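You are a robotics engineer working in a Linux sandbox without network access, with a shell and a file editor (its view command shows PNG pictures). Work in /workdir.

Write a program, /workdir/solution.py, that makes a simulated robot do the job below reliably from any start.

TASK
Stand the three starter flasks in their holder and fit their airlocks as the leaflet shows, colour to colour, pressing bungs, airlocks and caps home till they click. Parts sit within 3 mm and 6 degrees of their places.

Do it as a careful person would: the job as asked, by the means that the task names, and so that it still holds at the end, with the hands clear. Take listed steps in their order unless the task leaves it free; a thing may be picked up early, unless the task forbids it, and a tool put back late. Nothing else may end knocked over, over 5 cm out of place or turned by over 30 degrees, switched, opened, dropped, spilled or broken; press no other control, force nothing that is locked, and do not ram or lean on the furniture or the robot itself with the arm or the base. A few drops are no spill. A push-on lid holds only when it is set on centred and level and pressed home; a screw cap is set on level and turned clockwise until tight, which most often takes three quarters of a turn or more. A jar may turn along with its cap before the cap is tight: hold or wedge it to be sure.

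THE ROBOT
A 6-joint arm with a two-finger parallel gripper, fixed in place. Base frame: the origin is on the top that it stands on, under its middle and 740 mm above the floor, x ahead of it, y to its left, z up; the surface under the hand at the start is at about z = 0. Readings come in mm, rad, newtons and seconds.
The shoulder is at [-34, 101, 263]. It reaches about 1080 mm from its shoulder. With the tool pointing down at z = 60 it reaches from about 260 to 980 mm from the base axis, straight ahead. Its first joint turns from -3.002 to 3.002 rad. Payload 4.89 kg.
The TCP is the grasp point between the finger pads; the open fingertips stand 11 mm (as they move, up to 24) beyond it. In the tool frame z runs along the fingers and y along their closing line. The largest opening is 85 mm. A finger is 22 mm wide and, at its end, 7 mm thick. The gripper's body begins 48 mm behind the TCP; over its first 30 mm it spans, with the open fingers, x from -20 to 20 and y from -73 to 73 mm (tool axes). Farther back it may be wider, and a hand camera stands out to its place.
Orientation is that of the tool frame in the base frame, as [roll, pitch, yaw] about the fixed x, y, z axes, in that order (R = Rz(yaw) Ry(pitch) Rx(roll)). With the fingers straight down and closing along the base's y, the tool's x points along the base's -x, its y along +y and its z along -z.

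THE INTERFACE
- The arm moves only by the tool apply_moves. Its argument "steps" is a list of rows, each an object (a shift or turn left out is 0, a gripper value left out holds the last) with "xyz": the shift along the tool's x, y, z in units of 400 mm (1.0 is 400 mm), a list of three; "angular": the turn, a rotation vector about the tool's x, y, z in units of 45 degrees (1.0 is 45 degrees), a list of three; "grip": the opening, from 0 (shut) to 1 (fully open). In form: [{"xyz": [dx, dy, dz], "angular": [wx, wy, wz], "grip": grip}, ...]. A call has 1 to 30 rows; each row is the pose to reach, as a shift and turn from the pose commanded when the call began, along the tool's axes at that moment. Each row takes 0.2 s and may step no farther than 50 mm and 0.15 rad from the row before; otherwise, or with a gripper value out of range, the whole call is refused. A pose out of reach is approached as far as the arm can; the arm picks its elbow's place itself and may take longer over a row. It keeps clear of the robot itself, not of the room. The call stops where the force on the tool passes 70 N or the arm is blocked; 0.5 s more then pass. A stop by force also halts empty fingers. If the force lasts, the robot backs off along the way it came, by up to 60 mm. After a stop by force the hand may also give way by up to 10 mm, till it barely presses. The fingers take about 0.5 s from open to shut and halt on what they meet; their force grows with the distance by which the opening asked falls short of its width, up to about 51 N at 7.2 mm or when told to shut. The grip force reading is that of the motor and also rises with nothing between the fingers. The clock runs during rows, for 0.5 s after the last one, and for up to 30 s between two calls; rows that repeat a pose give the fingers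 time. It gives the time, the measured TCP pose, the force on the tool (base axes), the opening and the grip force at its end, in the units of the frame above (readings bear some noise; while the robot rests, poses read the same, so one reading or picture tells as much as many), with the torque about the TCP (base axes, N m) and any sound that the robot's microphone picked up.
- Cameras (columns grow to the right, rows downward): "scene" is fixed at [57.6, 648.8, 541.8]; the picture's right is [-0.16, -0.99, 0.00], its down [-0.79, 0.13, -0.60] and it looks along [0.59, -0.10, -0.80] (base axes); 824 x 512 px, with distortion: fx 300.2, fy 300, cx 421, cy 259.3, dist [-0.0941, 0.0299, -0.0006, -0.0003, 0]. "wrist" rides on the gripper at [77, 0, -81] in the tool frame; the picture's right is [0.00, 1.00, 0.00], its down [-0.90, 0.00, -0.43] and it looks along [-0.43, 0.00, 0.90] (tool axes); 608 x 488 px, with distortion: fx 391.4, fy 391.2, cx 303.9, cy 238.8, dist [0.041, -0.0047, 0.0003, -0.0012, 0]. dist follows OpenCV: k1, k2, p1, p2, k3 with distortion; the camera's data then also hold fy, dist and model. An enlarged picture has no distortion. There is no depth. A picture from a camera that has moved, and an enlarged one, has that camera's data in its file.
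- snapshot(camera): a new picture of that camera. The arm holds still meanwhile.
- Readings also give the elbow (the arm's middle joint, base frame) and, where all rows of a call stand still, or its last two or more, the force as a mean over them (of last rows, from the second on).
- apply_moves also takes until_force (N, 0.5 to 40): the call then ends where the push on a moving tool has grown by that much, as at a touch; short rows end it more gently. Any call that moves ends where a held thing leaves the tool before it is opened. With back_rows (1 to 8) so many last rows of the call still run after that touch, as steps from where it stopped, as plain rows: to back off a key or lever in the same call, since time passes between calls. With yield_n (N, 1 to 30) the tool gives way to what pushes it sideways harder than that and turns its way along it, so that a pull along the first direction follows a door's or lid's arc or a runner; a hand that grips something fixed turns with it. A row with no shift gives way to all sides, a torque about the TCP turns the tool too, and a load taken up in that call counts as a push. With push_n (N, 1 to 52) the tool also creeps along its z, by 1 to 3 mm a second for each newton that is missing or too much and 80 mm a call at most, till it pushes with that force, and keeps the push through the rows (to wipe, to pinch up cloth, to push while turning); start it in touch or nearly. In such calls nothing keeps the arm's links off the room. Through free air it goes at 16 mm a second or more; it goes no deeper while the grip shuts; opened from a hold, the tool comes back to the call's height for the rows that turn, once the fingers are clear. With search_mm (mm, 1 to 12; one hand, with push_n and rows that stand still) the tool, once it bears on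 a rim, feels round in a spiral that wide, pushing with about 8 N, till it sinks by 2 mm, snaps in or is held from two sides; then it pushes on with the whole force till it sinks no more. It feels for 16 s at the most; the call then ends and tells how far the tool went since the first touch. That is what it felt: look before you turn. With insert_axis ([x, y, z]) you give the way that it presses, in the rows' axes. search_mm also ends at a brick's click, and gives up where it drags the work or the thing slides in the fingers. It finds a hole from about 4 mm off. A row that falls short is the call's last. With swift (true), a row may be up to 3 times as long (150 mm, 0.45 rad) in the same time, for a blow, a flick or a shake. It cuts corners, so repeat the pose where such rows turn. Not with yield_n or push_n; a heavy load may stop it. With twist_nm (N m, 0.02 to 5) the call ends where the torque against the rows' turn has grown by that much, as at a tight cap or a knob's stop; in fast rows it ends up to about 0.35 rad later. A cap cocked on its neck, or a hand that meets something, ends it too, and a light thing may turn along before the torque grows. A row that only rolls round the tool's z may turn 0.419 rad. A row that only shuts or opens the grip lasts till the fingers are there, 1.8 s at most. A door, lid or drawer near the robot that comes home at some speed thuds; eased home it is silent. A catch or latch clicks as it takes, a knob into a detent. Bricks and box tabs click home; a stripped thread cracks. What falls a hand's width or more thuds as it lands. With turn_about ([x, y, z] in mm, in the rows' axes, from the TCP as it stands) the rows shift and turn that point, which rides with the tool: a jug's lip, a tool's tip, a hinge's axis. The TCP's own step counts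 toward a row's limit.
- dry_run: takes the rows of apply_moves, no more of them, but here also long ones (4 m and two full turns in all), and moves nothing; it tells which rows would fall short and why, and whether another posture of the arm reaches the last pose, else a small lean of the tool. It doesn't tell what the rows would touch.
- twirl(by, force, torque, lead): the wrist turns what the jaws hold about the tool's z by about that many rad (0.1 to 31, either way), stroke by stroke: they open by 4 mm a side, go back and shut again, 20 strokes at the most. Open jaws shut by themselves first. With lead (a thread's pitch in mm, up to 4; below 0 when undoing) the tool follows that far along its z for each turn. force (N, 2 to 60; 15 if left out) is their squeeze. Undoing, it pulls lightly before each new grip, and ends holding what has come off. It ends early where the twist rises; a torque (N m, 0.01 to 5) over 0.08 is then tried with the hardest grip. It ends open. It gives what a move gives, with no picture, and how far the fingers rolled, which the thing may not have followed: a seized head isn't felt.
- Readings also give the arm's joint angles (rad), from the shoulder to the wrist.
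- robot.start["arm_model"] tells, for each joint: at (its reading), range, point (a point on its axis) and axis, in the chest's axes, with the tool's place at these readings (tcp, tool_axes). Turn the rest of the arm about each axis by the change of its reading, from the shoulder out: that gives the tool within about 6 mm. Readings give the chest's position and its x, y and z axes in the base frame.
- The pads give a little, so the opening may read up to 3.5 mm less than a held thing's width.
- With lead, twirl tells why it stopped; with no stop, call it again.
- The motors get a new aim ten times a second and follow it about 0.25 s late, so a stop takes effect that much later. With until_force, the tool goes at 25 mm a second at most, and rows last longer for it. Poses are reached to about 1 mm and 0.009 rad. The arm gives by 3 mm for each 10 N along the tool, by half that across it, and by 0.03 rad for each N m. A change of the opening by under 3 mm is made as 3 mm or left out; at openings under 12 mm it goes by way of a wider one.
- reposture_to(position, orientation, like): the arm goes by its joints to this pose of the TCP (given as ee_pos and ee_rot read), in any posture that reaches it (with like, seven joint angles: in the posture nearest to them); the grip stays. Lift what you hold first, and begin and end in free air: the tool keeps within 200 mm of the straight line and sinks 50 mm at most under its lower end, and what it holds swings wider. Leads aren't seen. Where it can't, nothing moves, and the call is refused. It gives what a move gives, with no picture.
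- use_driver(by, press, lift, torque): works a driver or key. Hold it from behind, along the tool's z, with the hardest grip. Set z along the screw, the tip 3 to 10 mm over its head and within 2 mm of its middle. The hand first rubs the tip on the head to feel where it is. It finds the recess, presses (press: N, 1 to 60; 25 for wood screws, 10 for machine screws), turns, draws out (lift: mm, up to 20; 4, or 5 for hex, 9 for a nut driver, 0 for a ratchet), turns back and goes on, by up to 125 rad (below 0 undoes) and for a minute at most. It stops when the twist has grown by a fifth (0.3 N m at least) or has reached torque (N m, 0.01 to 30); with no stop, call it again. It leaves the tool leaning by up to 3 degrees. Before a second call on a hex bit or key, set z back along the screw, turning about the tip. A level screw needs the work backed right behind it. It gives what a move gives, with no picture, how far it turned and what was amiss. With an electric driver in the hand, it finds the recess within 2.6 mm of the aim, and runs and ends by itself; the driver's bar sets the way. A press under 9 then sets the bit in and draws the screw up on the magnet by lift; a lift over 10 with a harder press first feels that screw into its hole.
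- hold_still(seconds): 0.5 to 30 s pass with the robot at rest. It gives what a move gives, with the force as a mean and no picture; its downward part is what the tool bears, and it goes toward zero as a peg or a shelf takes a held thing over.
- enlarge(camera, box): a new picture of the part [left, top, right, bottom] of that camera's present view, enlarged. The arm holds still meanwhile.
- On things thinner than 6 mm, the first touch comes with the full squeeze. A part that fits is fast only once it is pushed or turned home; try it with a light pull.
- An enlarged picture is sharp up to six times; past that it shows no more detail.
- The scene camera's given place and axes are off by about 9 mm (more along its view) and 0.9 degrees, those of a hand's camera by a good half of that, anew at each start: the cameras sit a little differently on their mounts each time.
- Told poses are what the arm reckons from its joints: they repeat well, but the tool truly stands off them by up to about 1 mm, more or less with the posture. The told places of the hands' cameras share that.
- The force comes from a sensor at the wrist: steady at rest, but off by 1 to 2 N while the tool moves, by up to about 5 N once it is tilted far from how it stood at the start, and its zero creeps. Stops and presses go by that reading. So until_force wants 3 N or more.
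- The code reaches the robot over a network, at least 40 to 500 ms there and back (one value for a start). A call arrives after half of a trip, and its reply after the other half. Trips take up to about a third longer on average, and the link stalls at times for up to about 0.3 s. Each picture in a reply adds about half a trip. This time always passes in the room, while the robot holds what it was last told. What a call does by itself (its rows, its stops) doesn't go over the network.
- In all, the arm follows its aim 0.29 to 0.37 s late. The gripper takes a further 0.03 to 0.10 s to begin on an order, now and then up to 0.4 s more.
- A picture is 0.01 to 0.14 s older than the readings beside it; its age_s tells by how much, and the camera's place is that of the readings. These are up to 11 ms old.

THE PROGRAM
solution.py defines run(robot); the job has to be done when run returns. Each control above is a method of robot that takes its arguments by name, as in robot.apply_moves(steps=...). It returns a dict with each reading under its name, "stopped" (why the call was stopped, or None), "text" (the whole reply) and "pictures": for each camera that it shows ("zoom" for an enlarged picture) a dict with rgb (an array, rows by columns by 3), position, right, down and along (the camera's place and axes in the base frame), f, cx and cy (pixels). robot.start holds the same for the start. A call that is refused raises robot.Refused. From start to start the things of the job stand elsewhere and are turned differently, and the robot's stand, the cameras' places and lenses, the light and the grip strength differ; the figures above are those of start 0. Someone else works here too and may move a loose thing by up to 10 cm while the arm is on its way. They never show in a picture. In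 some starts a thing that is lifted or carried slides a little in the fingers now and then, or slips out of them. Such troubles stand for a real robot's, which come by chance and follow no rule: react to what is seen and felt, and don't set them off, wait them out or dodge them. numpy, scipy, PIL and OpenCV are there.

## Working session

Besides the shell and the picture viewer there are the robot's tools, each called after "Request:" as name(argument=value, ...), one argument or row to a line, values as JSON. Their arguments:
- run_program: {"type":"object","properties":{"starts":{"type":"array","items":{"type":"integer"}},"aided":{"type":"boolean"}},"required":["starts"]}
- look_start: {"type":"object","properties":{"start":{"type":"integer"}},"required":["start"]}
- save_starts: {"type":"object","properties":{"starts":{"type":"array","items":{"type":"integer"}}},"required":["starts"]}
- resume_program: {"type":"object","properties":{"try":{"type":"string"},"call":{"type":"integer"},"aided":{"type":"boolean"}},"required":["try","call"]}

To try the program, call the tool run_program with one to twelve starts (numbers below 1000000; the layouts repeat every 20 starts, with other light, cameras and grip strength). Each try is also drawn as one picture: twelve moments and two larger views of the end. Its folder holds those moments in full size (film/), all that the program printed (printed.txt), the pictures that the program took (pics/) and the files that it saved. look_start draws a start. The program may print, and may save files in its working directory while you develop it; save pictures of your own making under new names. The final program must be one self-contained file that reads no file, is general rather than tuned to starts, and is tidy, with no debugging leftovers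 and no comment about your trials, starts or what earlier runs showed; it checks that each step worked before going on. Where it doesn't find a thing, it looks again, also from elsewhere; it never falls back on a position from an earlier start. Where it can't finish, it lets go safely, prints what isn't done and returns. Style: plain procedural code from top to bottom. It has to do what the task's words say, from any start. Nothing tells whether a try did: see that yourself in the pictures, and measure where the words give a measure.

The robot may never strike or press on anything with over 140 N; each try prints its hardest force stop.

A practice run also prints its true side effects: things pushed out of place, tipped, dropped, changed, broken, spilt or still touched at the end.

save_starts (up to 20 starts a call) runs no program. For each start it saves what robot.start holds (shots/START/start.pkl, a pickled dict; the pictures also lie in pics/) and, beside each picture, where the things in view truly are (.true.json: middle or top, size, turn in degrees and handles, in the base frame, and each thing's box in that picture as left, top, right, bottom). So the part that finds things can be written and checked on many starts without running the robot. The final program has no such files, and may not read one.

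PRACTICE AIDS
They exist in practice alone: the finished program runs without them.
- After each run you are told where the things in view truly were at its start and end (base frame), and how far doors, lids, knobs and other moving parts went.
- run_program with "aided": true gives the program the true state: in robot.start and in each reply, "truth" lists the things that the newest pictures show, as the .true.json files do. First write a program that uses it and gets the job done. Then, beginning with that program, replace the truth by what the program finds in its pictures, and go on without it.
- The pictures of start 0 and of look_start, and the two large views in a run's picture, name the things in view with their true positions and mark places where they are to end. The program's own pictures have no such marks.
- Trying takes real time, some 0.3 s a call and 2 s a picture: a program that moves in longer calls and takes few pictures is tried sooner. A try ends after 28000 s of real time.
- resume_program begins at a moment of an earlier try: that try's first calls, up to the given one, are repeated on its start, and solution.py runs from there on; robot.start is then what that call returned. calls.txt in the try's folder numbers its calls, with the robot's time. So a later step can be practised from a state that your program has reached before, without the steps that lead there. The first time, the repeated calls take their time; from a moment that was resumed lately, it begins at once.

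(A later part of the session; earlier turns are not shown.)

View /workdir/runs/003_start12/film.png

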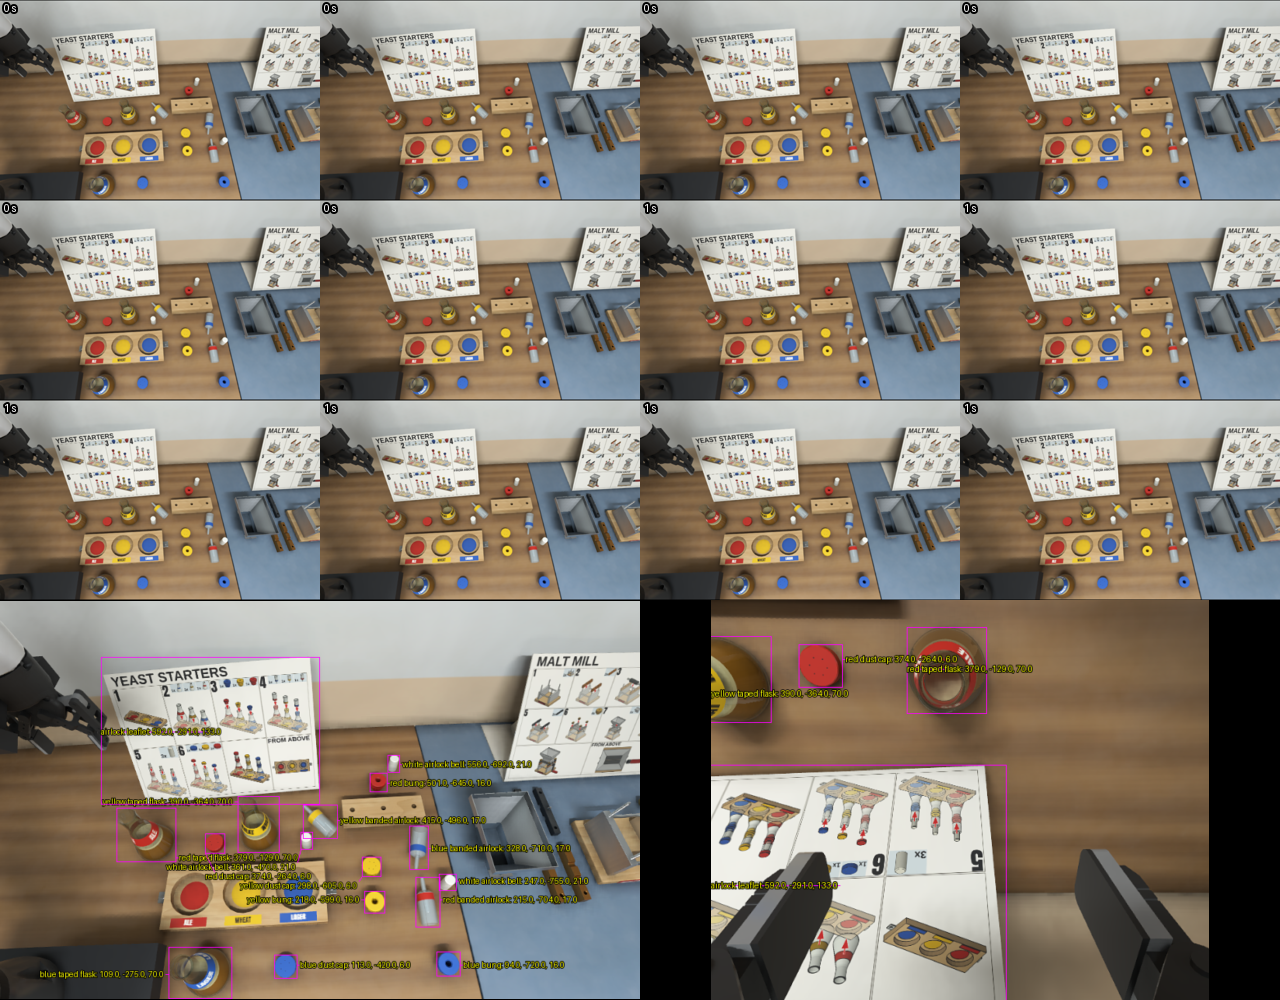

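View /workdir/runs/003_start12/pics/002_zoom.png

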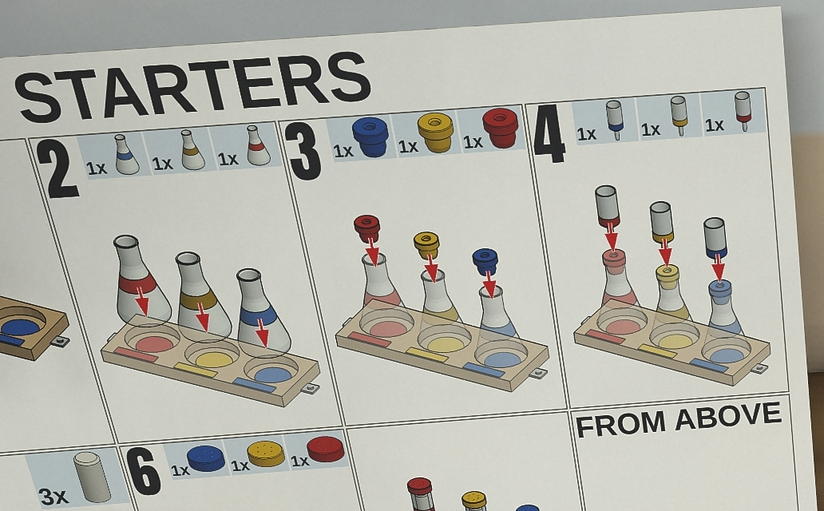

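View /workdir/runs/003_start12/pics/003_zoom.png

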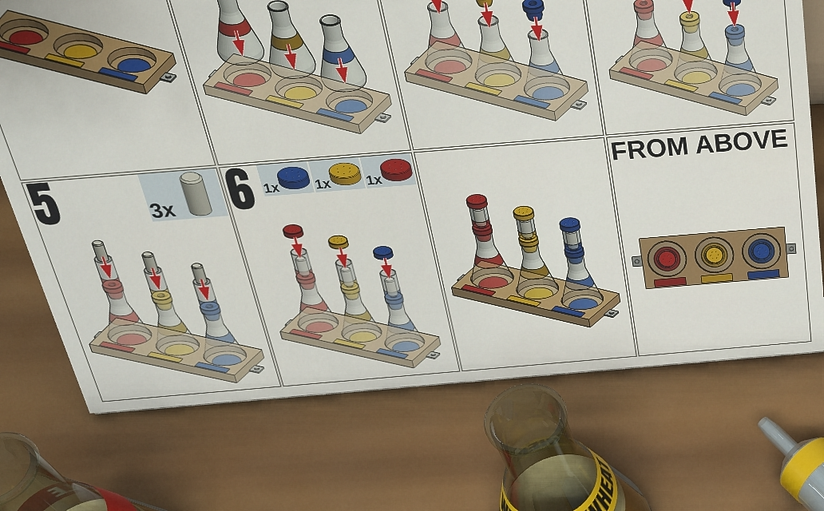

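View /workdir/runs/003_start12/pics/004_zoom.png

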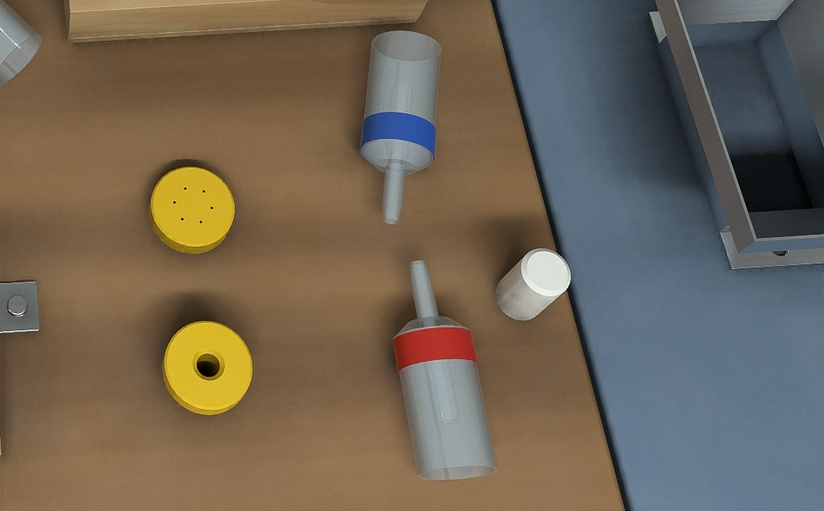

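View /workdir/runs/003_start12/pics/005_zoom.png

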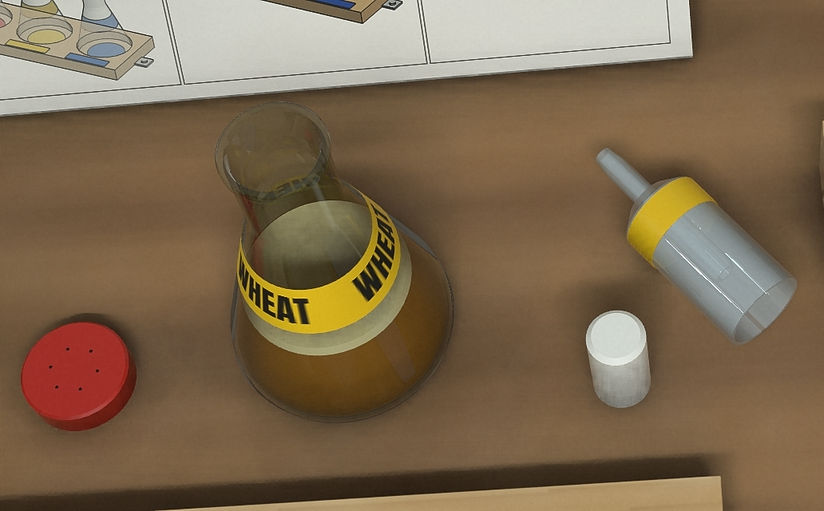

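View /workdir/runs/003_start12/pics/006_zoom.png

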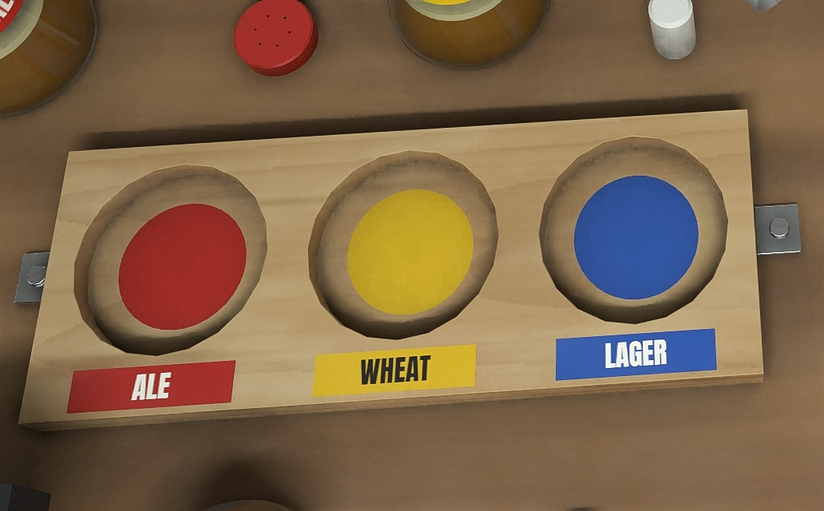

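```bash
cd /workdir && python3 - <<'EOF'
import json,pickle,numpy as np
np.set_printoptions(precision=1,suppress=True,linewidth=150)
for s in (2,3,4,10,12):
    for c in ('scene','wrist'):
        for th in json.load(open(f'shots/{s}/pics/000_{c}.true.json'))['things']:
            if any(k in th['name'] for k in ('leaflet','stand','hopper','wing')): print(s,th)
for s in range(20):
    d=pickle.load(open(f'shots/{s}/start.pkl','rb'))
    m=d['arm_model']; p=np.array(m['point']); ax=np.array(m['axis'])
    n=ax[1]
    def inpl(v): return np.linalg.norm(v-n*(v@n))
    print(s,p[0],d['chest position'],'L1 %.1f L2 %.1f off %.1f d5 %.1f d6 %.1f'%(inpl(p[3]-p[1]),inpl(p[4]-p[3]),(p[5]-p[0])@n,-(p[6]-p[5])@ax[5],(np.array(m['tcp'])-p[5])@ax[6]), m['range'][5])
EOF
cat > solution.py <<'EOF'
import time, os, sys
import numpy as np
def run(robot):
    print(os.getcwd(), os.listdir('.'), os.cpu_count(), sys.version)
    t=time.time()
    r = robot.apply_moves(steps=[{'xyz':[0,0,-0.1]},{'xyz':[0,0,-0.2]}])
    print(time.time()-t, r['text'], list(r.keys()), list(r['pictures'].keys()))
    t=time.time()
    r = robot.apply_moves(steps=[{'xyz':[0,0,0.02],'grip':0.5}])
    print(time.time()-t, r['text'])
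    t=time.time()
    r = robot.hold_still(seconds=1)
    print(time.time()-t, r['text'])
    t=time.time()
    r = robot.snapshot(camera='wrist')
    print(time.time()-t, r['text'], list(r.keys()))
    t=time.time()
    r = robot.enlarge(camera='wrist', box=[0,0,608,488])
    print(time.time()-t, r['text'], list(r.keys()), {k:v for k,v in r['pictures']['zoom'].items() if k!='rgb'}, r['pictures']['zoom']['rgb'].shape)
    t=time.time()
    r = robot.dry_run(steps=[{'xyz':[0,0,0.1]},{'xyz':[-3,0,0.1]}])
    print(time.time()-t, r)
    t=time.time()
    r = robot.enlarge(camera='scene', box=[300,0,500,140])
    r = robot.apply_moves(steps=[{'xyz':[0,0,0.01*i], 'angular':[0,0,i/15.],'grip':1.0} for i in range(1,31)])
    print(time.time()-t, r['text'])
    r = robot.enlarge(camera='scene', box=[270,20,530,200])
    t=time.time(); a=np.random.rand(1000,1000); 
    for i in range(10): a@a
    print('cpu',time.time()-t)
EOF
python3 -c "
import time,numpy as np
t=time.time(); a=np.random.rand(1000,1000)
for i in range(10): a@a
print(time.time()-t)"
```

```text
2 {'name': 'airlock leaflet', 'centre': [429.0, 198.0, 133.0], 'size': [420.0, 193.0, 265.0], 'yaw': -1.0, 'tilt': 0, 'foot_top_z': [0.0, 265.0], 'box': [410, 95, 615, 252]}
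2 {'name': 'airlock leaflet', 'centre': [429.0, 198.0, 133.0], 'size': [420.0, 193.0, 265.0], 'yaw': -1.0, 'tilt': 0, 'foot_top_z': [0.0, 265.0], 'box': [273, -15, 622, 493]}
3 {'name': 'airlock stand', 'centre': [28.0, 795.0, 18.0], 'size': [184.0, 56.0, 36.0], 'yaw': 90.0, 'tilt': 0, 'foot_top_z': [0.0, 36.0], 'box': [369, 358, 438, 459]}
3 {'name': 'airlock stand', 'centre': [28.0, 795.0, 18.0], 'size': [184.0, 56.0, 36.0], 'yaw': 90.0, 'tilt': 0, 'foot_top_z': [0.0, 36.0]}
4 {'name': 'grain hopper', 'centre': [215.0, -322.0, 50.0], 'size': [170.0, 128.0, 100.0], 'yaw': -90.0, 'tilt': 0, 'foot_top_z': [0.0, 100.0], 'box': [563, 321, 594, 369]}
4 {'name': 'grain hopper', 'centre': [215.0, -322.0, 50.0], 'size': [170.0, 128.0, 100.0], 'yaw': -90.0, 'tilt': 0, 'foot_top_z': [0.0, 100.0], 'box': [211, -13, 507, 81]}
10 {'name': 'wing nut', 'centre': [397.0, -100.0, 37.0], 'size': [27.0, 15.0, 41.0], 'yaw': 90.0, 'tilt': 0, 'foot_top_z': [16.0, 57.0], 'box': [282, 37, 295, 56]}
10 {'name': 'wing nut', 'centre': [397.0, -100.0, 37.0], 'size': [27.0, 15.0, 41.0], 'yaw': 90.0, 'tilt': 0, 'foot_top_z': [16.0, 57.0]}
12 {'name': 'airlock leaflet', 'centre': [592.0, -291.0, 133.0], 'size': [420.0, 193.0, 265.0], 'yaw': -88.0, 'tilt': 0, 'foot_top_z': [0.0, 265.0], 'box': [130, 72, 411, 261]}
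12 {'name': 'airlock leaflet', 'centre': [592.0, -291.0, 133.0], 'size': [420.0, 193.0, 265.0], 'yaw': -88.0, 'tilt': 0, 'foot_top_z': [0.0, 265.0], 'box': [-16, 201, 360, 494]}
0 [60.  0.  0.] [0.0, 0.2, 263.2] L1 425.1 L2 392.0 off 134.0 d5 100.0 d6 242.0 [-2.96706, 2.96706]
1 [60.  0.  0.] [0.1, 0.1, 262.9] L1 425.0 L2 392.0 off 134.0 d5 100.0 d6 242.0 [-2.96706, 2.96706]
2 [60.  0.  0.] [-0.1, -0.0, 263.1] L1 425.1 L2 392.0 off 134.0 d5 100.0 d6 242.0 [-2.96706, 2.96706]
3 [60.  0.  0.] [-0.1, -0.0, 263.2] L1 425.0 L2 392.1 off 133.9 d5 100.0 d6 242.1 [-2.96706, 2.96706]
4 [60.  0.  0.] [0.2, 0.0, 263.0] L1 425.1 L2 392.0 off 134.0 d5 99.9 d6 242.1 [-2.96706, 2.96706]
5 [60.  0.  0.] [-0.0, -0.0, 263.1] L1 425.0 L2 391.9 off 134.1 d5 100.0 d6 242.1 [-2.96706, 2.96706]
6 [60.  0.  0.] [-0.1, 0.0, 263.0] L1 425.0 L2 391.9 off 134.0 d5 100.1 d6 242.1 [-2.96706, 2.96706]
7 [60.  0.  0.] [0.0, 0.1, 263.0] L1 425.0 L2 392.0 off 134.0 d5 100.0 d6 242.0 [-2.96706, 2.96706]
8 [60.  0.  0.] [0.0, 0.0, 263.1] L1 425.0 L2 392.0 off 134.0 d5 99.9 d6 242.0 [-2.96706, 2.96706]
9 [60.  0.  0.] [-0.2, -0.2, 263.0] L1 425.1 L2 392.0 off 134.0 d5 99.9 d6 242.0 [-2.96706, 2.96706]
10 [60.  0.  0.] [-1.1, -0.1, 263.0] L1 425.1 L2 392.0 off 134.0 d5 100.1 d6 242.1 [-2.96706, 2.96706]
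11 [60.  0.  0.] [-0.1, 0.1, 263.0] L1 425.0 L2 392.0 off 134.0 d5 100.1 d6 242.1 [-2.96706, 2.96706]
12 [60.  0.  0.] [0.1, 0.0, 263.0] L1 425.0 L2 392.0 off 134.0 d5 100.0 d6 242.0 [-2.96706, 2.96706]
13 [60.  0.  0.] [-0.1, 0.1, 263.0] L1 425.0 L2 391.9 off 134.0 d5 100.0 d6 242.0 [-2.96706, 2.96706]
14 [60.  0.  0.] [0.0, 0.1, 263.1] L1 425.0 L2 392.0 off 134.0 d5 100.0 d6 242.0 [-2.96706, 2.96706]
15 [60.  0.  0.] [-0.0, -0.1, 263.0] L1 425.0 L2 392.0 off 134.0 d5 100.0 d6 242.1 [-2.96706, 2.96706]
16 [60.  0.  0.] [-0.1, -0.0, 263.2] L1 425.0 L2 392.0 off 134.0 d5 100.0 d6 242.1 [-2.96706, 2.96706]
17 [60.  0.  0.] [-0.0, -0.1, 263.2] L1 425.1 L2 392.0 off 134.0 d5 100.0 d6 242.1 [-2.96706, 2.96706]
18 [60.  0.  0.] [0.0, 0.1, 263.2] L1 425.0 L2 392.1 off 134.0 d5 100.0 d6 242.1 [-2.96706, 2.96706]
19 [60.  0.  0.] [0.2, 0.1, 263.2] L1 425.1 L2 392.0 off 134.0 d5 100.0 d6 242.1 [-2.96706, 2.96706]
0.16678786277770996
```

Request:
run_program(
  starts=[13],
)

```text
start 13: the program ran to its end; ended at 13 s after 9 calls; force stops 0; side effects: none; picture: runs/004_start13/film.png
truly, at the start (base frame, mm): red taped flask middle [454.0, -373.0, 70.0], turned 126.0 degrees; white airlock bell middle [853.0, -164.0, 21.0], turned 16.0 degrees; yellow taped flask middle [347.0, -58.0, 70.0], turned 53.0 degrees; white airlock bell middle [583.0, -59.0, 21.0], turned -167.0 degrees; blue taped flask middle [249.0, -245.0, 70.0], turned -23.0 degrees; white airlock bell middle [861.0, -274.0, 21.0], turned 100.0 degrees; red bung middle [680.0, -389.0, 16.0], turned 139.0 degrees; red banded airlock middle [658.0, -45.0, 17.0], turned -41.0 degrees; red dust cap middle [663.0, -299.0, 6.0], turned -72.0 degrees; yellow bung middle [824.0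, -409.0, 16.0], turned 103.0 degrees; yellow banded airlock middle [691.0, -133.0, 17.0], turned 74.0 degrees; yellow dust cap middle [779.0, -340.0, 6.0], turned 35.0 degrees; blue bung middle [728.0, -211.0, 16.0], turned -170.0 degrees; blue banded airlock middle [806.0, -90.0, 17.0], turned 172.0 degrees; blue dust cap middle [841.0, 59.0, 6.0], turned -59.0 degrees; airlock leaflet middle [487.0, 129.0, 133.0], turned -4.0 degrees
truly, at the end (base frame, mm): red taped flask middle [454.0, -373.0, 70.0], turned 126.0 degrees; white airlock bell middle [853.0, -164.0, 21.0], turned 16.0 degrees; yellow taped flask middle [347.0, -58.0, 70.0], turned 53.0 degrees; white airlock bell middle [583.0, -59.0, 21.0], turned -167.0 degrees; blue taped flask middle [249.0, -245.0, 70.0], turned -23.0 degrees; white airlock bell middle [861.0, -274.0, 21.0], turned 100.0 degrees; red bung middle [680.0, -389.0, 16.0], turned 139.0 degrees; red banded airlock middle [658.0, -45.0, 17.0], turned -41.0 degrees; red dust cap middle [663.0, -299.0, 6.0], turned -72.0 degrees; yellow bung middle [824.0, -409.0, 16.0], turned 103.0 degrees; yellow banded airlock middle [691.0, -133.0, 17.0], turned 74.0 degrees; yellow dust cap middle [779.0, -340.0, 6.0], turned 35.0 degrees; blue bung middle [728.0, -211.0, 16.0], turned -170.0 degrees; blue banded airlock middle [806.0, -90.0, 17.0], turned 172.0 degrees; blue dust cap middle [841.0, 59.0, 6.0], turned -59.0 degrees; airlock leaflet middle [487.0, 129.0, 133.0], turned -4.0 degrees
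out the tool's z of: [2.967, -3.142]
chest position: [-0.1, 0.1, 263.0]
chest axes: [[1.0, 0.0, 0.0], [0.0, 1.0, 0.0], [0.0, 0.0, 1.0]] ['stopped', 'text', 'time', 'ee_pos', 'ee_rot', 'wrist_force', 'torque', 'grip_width', 'grip_force', 'joint angles', 'elbow', "joints allow a turn about the tool's z of", 'chest position', 'chest axes', 'pictures'] []
2.1610705852508545 time: 2.8
ee_pos: [350.4, 163.3, 425.2]
ee_rot: [3.142, 0.0, -3.14]
wrist_force: [-0.1, -0.9, 0.4]
torque: [0.13, -0.02, 0.0]
grip_width: 42.8
grip_force: 0.2
joint angles: [0.098, -0.454, 0.0, 1.969, 1.513, 1.571, 0.098]
elbow: [-125.9, -10.8, 645.0]
joints allow a turn about the tool's z of: [2.967, -3.142]
chest position: [-0.1, 0.1, 263.0]
chest axes: [[1.0, 0.0, 0.0], [0.0, 1.0, 0.0], [0.0, 0.0, 1.0]]
2.461564540863037 time: 4.5
ee_pos: [350.4, 163.3, 425.1]
ee_rot: [3.142, 0.0, -3.14]
wrist_force: [0.1, -0.6, 0.6]
mean force: [-0.06, -0.61, 0.63]
torque: [0.08, 0.01, 0.0]
grip_width: 42.8
grip_force: 0.0
joint angles: [0.098, -0.454, 0.0, 1.967, 1.513, 1.571, 0.098]
elbow: [-125.9, -10.8, 645.0]
chest position: [-0.1, 0.1, 263.0]
chest axes: [[1.0, 0.0, 0.0], [0.0, 1.0, 0.0], [0.0, 0.0, 1.0]]
1.2456138134002686 taken ['stopped', 'text', 'taken', 'pictures']
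1.161484718322754 1.01 times; it has an f, cx and cy of its own ['stopped', 'text', '1.01 times; it has an f, cx and cy of its own', 'pictures'] {'position': array([273.4, 162.8, 505.3]), 'right': array([-1.4e-03,  1.0e+00,  1.0e-04]), 'down': array([0.9025, 0.0012, 0.4306]), 'along': array([ 4.306e-01,  8.000e-04, -9.025e-01]), 'f': 395.7, 'cx': 303.0, 'cy': 238.2, 'age_s': 0.027} (486, 608, 3)
0.5922186374664307 {'stopped': None, 'text': 'would fall short: row 2 (row 2: joint 3 at its end (1 is at the shoulder); short by 662.0 mm and 0.0 rad; no clear posture reaches the last pose from here)', 'would fall short': 'row 2 (row 2: joint 3 at its end (1 is at the shoulder); short by 662.0 mm and 0.0 rad; no clear posture reaches the last pose from here)', 'pictures': {}}
10.00918698310852 time: 12.2
ee_pos: [350.5, 161.1, 307.8]
ee_rot: [3.109, -0.071, 1.59]
wrist_force: [-7.2, -17.4, 7.2]
torque: [2.63, -0.86, 0.49]
grip_width: 85.1
grip_force: 0.0
joint angles: [0.035, -0.469, 0.0, 2.288, 1.854, 1.499, 1.588]
elbow: [-132.1, -0.0, 641.9]
joints allow a turn about the tool's z of: [1.396, -4.712]
chest position: [-0.1, -0.0, 263.0]
chest axes: [[1.0, 0.0, 0.0002], [0.0, 1.0, 0.0003], [-0.0002, -0.0003, 1.0]]
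cpu 0.27742505073547363
```

```bash
cd /workdir && head -30 runs/004_start13/printed.txt; ls runs/004_start13/pics
```

```text
/workdir/runs/004_start13 ['.link', 'solution.py', 'printed.txt', 'pics'] 2 3.13.15 (main, Aug  5 2026, 12:25:43) [GCC 15.3.0]
1.8747954368591309 time: 1.2
ee_pos: [350.4, 163.1, 433.6]
ee_rot: [3.142, 0.002, -3.14]
wrist_force: [-0.6, -0.2, -0.6]
torque: [0.05, -0.12, -0.02]
grip_width: 85.1
grip_force: 0.1
joint angles: [0.098, -0.454, 0.0, 1.948, 1.496, 1.571, 0.098]
elbow: [-125.9, -10.8, 645.0]
joints allow a turn about the tool's z of: [2.967, -3.142]
chest position: [-0.1, 0.1, 263.0]
chest axes: [[1.0, 0.0, 0.0], [0.0, 1.0, 0.0], [0.0, 0.0, 1.0]] ['stopped', 'text', 'time', 'ee_pos', 'ee_rot', 'wrist_force', 'torque', 'grip_width', 'grip_force', 'joint angles', 'elbow', "joints allow a turn about the tool's z of", 'chest position', 'chest axes', 'pictures'] []
2.1610705852508545 time: 2.8
ee_pos: [350.4, 163.3, 425.2]
ee_rot: [3.142, 0.0, -3.14]
wrist_force: [-0.1, -0.9, 0.4]
torque: [0.13, -0.02, 0.0]
grip_width: 42.8
grip_force: 0.2
joint angles: [0.098, -0.454, 0.0, 1.969, 1.513, 1.571, 0.098]
elbow: [-125.9, -10.8, 645.0]
joints allow a turn about the tool's z of: [2.967, -3.142]
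chest position: [-0.1, 0.1, 263.0]
chest axes: [[1.0, 0.0, 0.0], [0.0, 1.0, 0.0], [0.0, 0.0, 1.0]]
2.461564540863037 time: 4.5
ee_pos: [350.4, 163.3, 425.1]
ee_rot: [3.142, 0.0, -3.14]
wrist_force: [0.1, -0.6, 0.6]
mean force: [-0.06, -0.61, 0.63]
000_scene.json
000_scene.png
000_wrist.json
000_wrist.png
004_wrist.json
004_wrist.png
005_zoom.json
005_zoom.png
008_zoom.json
008_zoom.png
011_zoom.json
011_zoom.png
```

View /workdir/runs/004_start13/film.png

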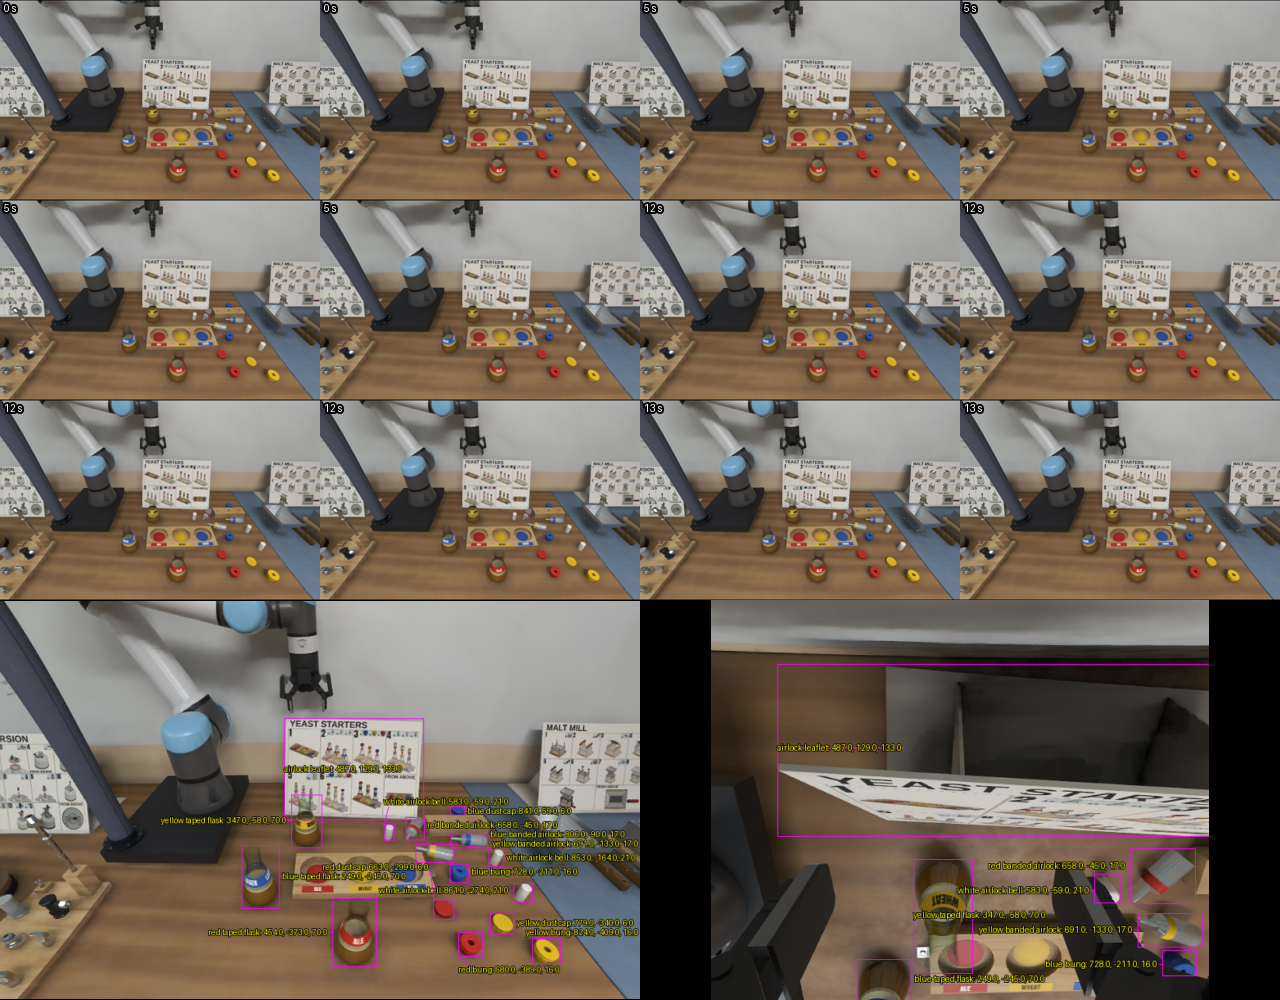

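```bash
cd /workdir && python3 -c "
import cv2,numpy as np
a=cv2.imread('runs/004_start13/pics/008_zoom.png');b=cv2.imread('runs/004_start13/pics/011_zoom.png')
cv2.imwrite('tmp/a.png',np.hstack([a,b]))"
```

```text
(no output)
```

View /workdir/tmp/a.png

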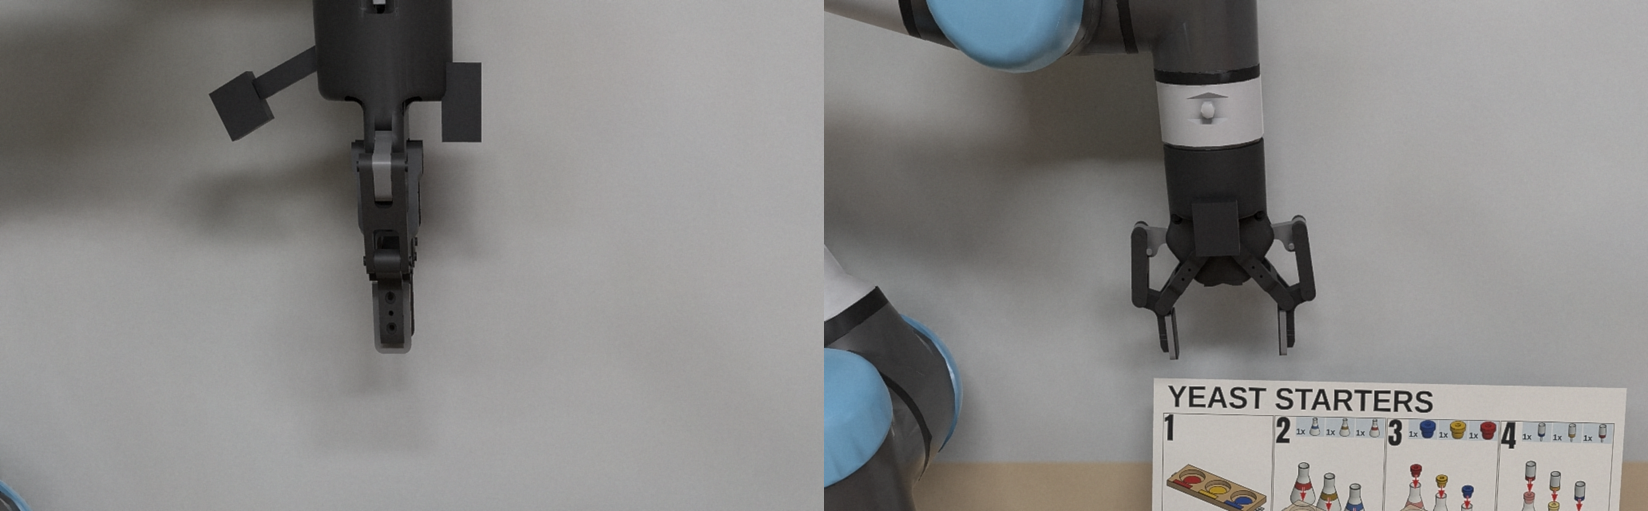

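Request:
save_starts(
  starts=[20,21,22,23,24,25,26,27,28,29,30,31,32,33,34,35,36,37,38,39],
)

```text
shots/20: start.pkl, pics/000_scene.true.json, pics/000_wrist.true.json
shots/21: start.pkl, pics/000_scene.true.json, pics/000_wrist.true.json
shots/22: start.pkl, pics/000_scene.true.json, pics/000_wrist.true.json
shots/23: start.pkl, pics/000_scene.true.json, pics/000_wrist.true.json
shots/24: start.pkl, pics/000_scene.true.json, pics/000_wrist.true.json
shots/25: start.pkl, pics/000_scene.true.json, pics/000_wrist.true.json
shots/26: start.pkl, pics/000_scene.true.json, pics/000_wrist.true.json
shots/27: start.pkl, pics/000_scene.true.json, pics/000_wrist.true.json
shots/28: start.pkl, pics/000_scene.true.json, pics/000_wrist.true.json
shots/29: start.pkl, pics/000_scene.true.json, pics/000_wrist.true.json
shots/30: start.pkl, pics/000_scene.true.json, pics/000_wrist.true.json
shots/31: start.pkl, pics/000_scene.true.json, pics/000_wrist.true.json
shots/32: start.pkl, pics/000_scene.true.json, pics/000_wrist.true.json
shots/33: start.pkl, pics/000_scene.true.json, pics/000_wrist.true.json
shots/34: start.pkl, pics/000_scene.true.json, pics/000_wrist.true.json
shots/35: start.pkl, pics/000_scene.true.json, pics/000_wrist.true.json
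shots/36: start.pkl, pics/000_scene.true.json, pics/000_wrist.true.json
shots/37: start.pkl, pics/000_scene.true.json, pics/000_wrist.true.json
shots/38: start.pkl, pics/000_scene.true.json, pics/000_wrist.true.json
shots/39: start.pkl, pics/000_scene.true.json, pics/000_wrist.true.json
```

Request:
save_starts(
  starts=[40,41,42,43,44,45,46,47,48,49,50,51,52,53,54,55,56,57,58,59],
)

```text
shots/40: start.pkl, pics/000_scene.true.json, pics/000_wrist.true.json
shots/41: start.pkl, pics/000_scene.true.json, pics/000_wrist.true.json
shots/42: start.pkl, pics/000_scene.true.json, pics/000_wrist.true.json
shots/43: start.pkl, pics/000_scene.true.json, pics/000_wrist.true.json
shots/44: start.pkl, pics/000_scene.true.json, pics/000_wrist.true.json
shots/45: start.pkl, pics/000_scene.true.json, pics/000_wrist.true.json
shots/46: start.pkl, pics/000_scene.true.json, pics/000_wrist.true.json
shots/47: start.pkl, pics/000_scene.true.json, pics/000_wrist.true.json
shots/48: start.pkl, pics/000_scene.true.json, pics/000_wrist.true.json
shots/49: start.pkl, pics/000_scene.true.json, pics/000_wrist.true.json
shots/50: start.pkl, pics/000_scene.true.json, pics/000_wrist.true.json
shots/51: start.pkl, pics/000_scene.true.json, pics/000_wrist.true.json
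shots/52: start.pkl, pics/000_scene.true.json, pics/000_wrist.true.json
shots/53: start.pkl, pics/000_scene.true.json, pics/000_wrist.true.json
shots/54: start.pkl, pics/000_scene.true.json, pics/000_wrist.true.json
shots/55: start.pkl, pics/000_scene.true.json, pics/000_wrist.true.json
shots/56: start.pkl, pics/000_scene.true.json, pics/000_wrist.true.json
shots/57: start.pkl, pics/000_scene.true.json, pics/000_wrist.true.json
shots/58: start.pkl, pics/000_scene.true.json, pics/000_wrist.true.json
shots/59: start.pkl, pics/000_scene.true.json, pics/000_wrist.true.json
```

```bash
cd /workdir && cat > tmp/cam.py <<'EOF'
import numpy as np, cv2, pickle, json
def project(pic,P):
    P=np.asarray(P,float)-np.array(pic['position'])
    z=P@np.array(pic['along']); x=P@np.array(pic['right'])/z; y=P@np.array(pic['down'])/z
    if 'dist' in pic:
        k1,k2,p1,p2,k3=pic['dist']; r2=x*x+y*y; g=1+k1*r2+k2*r2*r2+k3*r2**3
        x,y=x*g+2*p1*x*y+p2*(r2+2*x*x), y*g+p1*(r2+2*y*y)+2*p2*x*y
    uv=np.stack([pic['cx']+pic['f']*x,pic['cy']+pic.get('fy',pic['f'])*y],-1)
    uv[z<=0]=-1e4
    return uv
def rays(pic,uv):
    uv=np.asarray(uv,float).reshape(-1,1,2)
    K=np.array([[pic['f'],0,pic['cx']],[0,pic.get('fy',pic['f']),pic['cy']],[0,0,1]])
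    n=cv2.undistortPointsIter(uv,K,np.array(pic.get('dist',np.zeros(5)),float),None,None,(3,30,1e-8)).reshape(-1,2)
    return n[:,:1]*np.array(pic['right'])+n[:,1:]*np.array(pic['down'])+np.array(pic['along'])
def onz(pic,uv,z):
    d=rays(pic,uv); p=np.array(pic['position'])
    return p+d*((z-p[2])/d[:,2:3])
def load(s): return pickle.load(open(f'/workdir/shots/{s}/start.pkl','rb'))
def truth(s):
    t={}
    for c in ('scene','wrist'):
        for th in json.load(open(f'/workdir/shots/{s}/pics/000_{c}.true.json'))['things']:
            t[(th['name'],tuple(th['centre']))]=th
    return list(t.values())
def loadpic(path):
    p=json.load(open(path.replace('.png','.json')))
    p={k:(np.array(v,float) if isinstance(v,list) else v) for k,v in p.items()}
    p['rgb']=cv2.imread(path)[:,:,::-1].copy()
    return p
EOF
cat > tmp/col.py <<'EOF'
import sys; sys.path.insert(0,'tmp')
from cam import *
np.set_printoptions(precision=0,suppress=True,linewidth=200)
for s in range(60):
    d=load(s); p=d['pictures']['scene']; T=truth(s)
    hsv=cv2.cvtColor(cv2.GaussianBlur(p['rgb'],(3,3),0).astype(np.float32)/255,cv2.COLOR_RGB2HSV)
    out=[]
    for nm in ('red dust cap','yellow dust cap','blue dust cap','white airlock bell'):
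        for th in T:
            if th['name']==nm:
                c=np.array(th['centre']);
                b=th.get('box')
                if b is None: continue
                uv=project(p,[[c[0],c[1],c[2]*2]])[0].round().astype(int)
                if 0<=uv[0]<824 and 0<=uv[1]<512:
                    out.append(str(hsv[uv[1],uv[0]]*[1,100,100]).ljust(18))
                break
    c=np.mean([t['centre'] for t in T if 'bung' in t['name'] or 'flask' in t['name']],0)
    g=np.stack(np.meshgrid(np.arange(-250,250,10),np.arange(-250,250,10)),-1).reshape(-1,2)+c[:2]
    uv=project(p,np.c_[g,np.zeros(len(g))]).round().astype(int); ok=(uv[:,0]>=0)&(uv[:,0]<824)&(uv[:,1]>=0)&(uv[:,1]<512)
    tb=np.median(hsv[uv[ok,1],uv[ok,0]],0)*[1,100,100]
    print(str(s).rjust(2),*out,'table',tb, np.round(p['position']),round(p['f']), np.round(d['ee_pos']))
EOF
python3 tmp/col.py
```

```text
 0 [26. 32. 66.]      table [27. 38. 62.] [ 58. 649. 542.] 300 [376. 480. 341.]
 1 [29. 41. 64.]      table [30. 44. 60.] [  59. -497.  544.] 427 [435.  76. 266.]
 2 [ 4. 78. 76.]      [47. 81. 76.]      [65.  5. 87.]      table [31. 45. 55.] [ 398. -493.  702.] 349 [442. 130. 294.]
 3 [49. 34. 93.]      [24. 26. 59.]      table [27. 35. 53.] [ 51. 648. 700.] 319 [261. 531. 254.]
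 4 [ 3. 68. 77.]      [223.  70.  45.]   [68.  5. 60.]      table [33. 41. 61.] [226. 490. 706.] 375 [ 340. -354.  285.]
 5 [46. 81. 71.]      [30.  2. 75.]      table [27. 38. 47.] [ 47. 649. 697.] 341 [-167.  427.  302.]
 6 [ 4. 76. 65.]      [47. 80. 72.]      [33. 29. 36.]      table [31. 43. 47.] [394. 501. 701.] 458 [-30. 464. 268.]
 7 [ 6. 66. 61.]      [46. 72. 77.]      [27. 34. 49.]      table [29. 40. 55.] [393. 650. 702.] 374 [-138.  497.  268.]
 8 [ 1. 72. 56.]      [49. 79. 73.]      [222.  74.  63.]   [204.   3.  68.]   table [29. 36. 42.] [395. 500. 540.] 300 [ 90. 481. 288.]
 9 [27. 50. 42.]      [36. 50. 64.]      [293.  12.  30.]   [32. 39. 60.]      table [28. 50. 51.] [226. 493. 703.] 440 [ 512. -343.  290.]
10 table [29. 45. 51.] [219. 647. 700.] 340 [507. 257. 253.]
11 table [32. 41. 48.] [394. 499. 541.] 300 [-88. 378. 221.]
12 [ 3. 74. 76.]      table [33. 43. 62.] [  56. -500.  701.] 430 [ 422. -118.  304.]
13 [223.  66.  48.]   [44.  6. 72.]      table [29. 46. 51.] [ 400. -640.  545.] 348 [351. 163. 353.]
14 [180.   4.  89.]   table [32. 40. 52.] [395. 648. 541.] 344 [146. 420. 269.]
15 [ 4. 76. 60.]      [221.  69.  65.]   [48.  7. 55.]      table [32. 42. 47.] [398. 500. 700.] 344 [243. 425. 334.]
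16 [ 4. 47. 57.]      table [34. 36. 52.] [ 53. 502. 700.] 444 [438. 472. 256.]
17 table [32. 38. 49.] [ 55. 499. 700.] 300 [494. 325. 316.]
18 [ 1. 74. 69.]      [47. 79. 78.]      [222.  73.  68.]   [240.   3.  86.]   table [27. 40. 49.] [394. 652. 701.] 375 [118. 505. 280.]
19 [ 2. 58. 81.]      [47. 52. 97.]      table [30. 42. 57.] [221. 648. 540.] 300 [272. 491. 283.]
20 [34. 34. 58.]      table [33. 39. 54.] [ 56. 500. 540.] 372 [369. 523. 246.]
21 [53. 48. 87.]      [156.   4.  95.]   table [34. 29. 56.] [ 406. -495.  542.] 381 [528. 116. 247.]
22 [45. 82. 80.]      [43. 10. 86.]      table [30. 49. 57.] [ 399. -642.  702.] 370 [420. 220. 243.]
23 table [30. 43. 56.] [219. 497. 700.] 300 [516. 344. 281.]
24 [ 4. 61. 62.]      [38. 53. 35.]      [30. 37. 49.]      table [32. 36. 52.] [  56. -493.  543.] 402 [ 449. -167.  338.]
25 table [30. 45. 54.] [218. 498. 700.] 322 [362. 290. 346.]
26 [ 4. 41. 91.]      table [36. 37. 62.] [ 56. 500. 540.] 300 [341. 446. 312.]
27 [47. 78. 93.]      [32. 26. 23.]      table [28. 42. 59.] [ 58. 504. 697.] 300 [218. 560. 312.]
28 table [32. 43. 52.] [222. 500. 699.] 410 [434. 171. 283.]
29 [29. 39. 58.]      table [29. 38. 57.] [ 222. -492.  702.] 328 [497. 247. 347.]
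30 [44. 50. 94.]      [34. 10. 89.]      table [29. 45. 49.] [ 51. 647. 700.] 329 [356. 540. 255.]
31 [ 1. 46. 76.]      [47. 83. 72.]      [221.  54.  66.]   [77.  3. 83.]      table [31. 41. 48.] [218. 647. 700.] 306 [-44. 559. 317.]
32 [ 4. 71. 55.]      [174.   9.  83.]   table [37. 37. 45.] [  55. -497.  540.] 307 [ 341. -318.  276.]
33 [220.  63.  52.]   [44. 12. 72.]      table [31. 50. 50.] [  52. -485.  698.] 335 [351. 163. 353.]
34 [18. 57. 56.]      [26. 44. 61.]      [31. 23. 71.]      table [28. 47. 59.] [216. 501. 695.] 354 [-135.  494.  311.]
35 [ 3. 76. 61.]      [47. 81. 74.]      [29. 14. 66.]      table [29. 40. 49.] [218. 648. 700.] 343 [-54. 434. 262.]
36 [12. 71. 41.]      [38. 79. 52.]      table [27. 52. 61.] [394. 503. 541.] 300 [140. 416. 304.]
37 [46. 51. 92.]      [75.  5. 89.]      table [32. 42. 48.] [ 52. 500. 699.] 356 [329. 550. 280.]
38 [33. 47. 44.]      [32. 43. 41.]      [32. 45. 45.]      table [34. 43. 50.] [392. 500. 702.] 330 [-195.  335.  432.]
39 [ 4. 74. 71.]      [47. 78. 87.]      [221.  65.  48.]   [56.  7. 83.]      table [31. 46. 51.] [394. 502. 701.] 383 [-15. 578. 350.]
40 table [30. 37. 65.] [ 56. 647. 701.] 339 [602. 292. 336.]
41 [ 2. 55. 83.]      [ 51.  50. 100.]   [222.  61.  75.]   [31. 11. 91.]      table [30. 38. 63.] [ 402. -498.  700.] 380 [ 298. -498.  297.]
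42 [26. 50. 49.]      [28. 49. 51.]      [213.  23.  47.]   table [28. 48. 54.] [ 404. -643.  702.] 444 [455.  55. 324.]
43 [ 45.  48. 100.]   [34.  9. 96.]      table [29. 42. 55.] [ 55. 502. 700.] 331 [280. 584. 317.]
44 [ 2. 55. 70.]      [44. 46. 87.]      [221.  67.  48.]   [42.  7. 78.]      table [29. 39. 53.] [ 402. -494.  541.] 300 [ 341. -363.  286.]
45 [34. 22. 57.]      [34. 25. 54.]      table [35. 38. 55.] [ 50. 649. 699.] 413 [247. 594. 247.]
46 table [29. 49. 57.] [399. 498. 700.] 358 [504. 252. 294.]
47 [ 5. 77. 78.]      table [30. 50. 61.] [392. 649. 542.] 403 [-128.  558.  243.]
48 table [31. 37. 46.] [224. 500. 700.] 341 [412. 209. 257.]
49 [34. 18. 62.]      table [33. 20. 58.] [ 229. -497.  543.] 430 [585. 112. 317.]
50 [ 1. 67. 68.]      [ 60.  48. 100.]   [45. 24. 45.]      table [40. 26. 55.] [217. 649. 700.] 352 [-110.  635.  321.]
51 [46. 82. 83.]      [223.  54.  76.]   [43.  3. 96.]      table [28. 40. 54.] [221. 648. 699.] 337 [ 67. 469. 348.]
52 table [28. 44. 60.] [ 397. -500.  700.] 342 [ 541. -252.  308.]
53 [46. 78. 80.]      [224.  58.  48.]   [40.  7. 79.]      table [30. 47. 50.] [  60. -646.  705.] 328 [351. 163. 353.]
54 [ 4. 77. 80.]      [40. 10. 85.]      table [30. 47. 63.] [392. 498. 702.] 300 [-190.  338.  431.]
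55 [ 3. 72. 74.]      [48. 77. 90.]      [39. 28. 41.]      table [31. 36. 60.] [ 53. 649. 699.] 438 [-37. 429. 293.]
56 table [32. 36. 56.] [ 56. 648. 701.] 355 [531. 283. 332.]
57 [48. 74. 79.]      table [31. 42. 52.] [395. 499. 700.] 466 [411. 365. 290.]
58 [ 2. 77. 83.]      [43. 79. 90.]      [24. 46. 50.]      table [26. 47. 60.] [394. 500. 700.] 430 [  0. 624. 251.]
59 table [ 60.   3. 100.] [218. 502. 700.] 337 [-130.  366.  221.]
```

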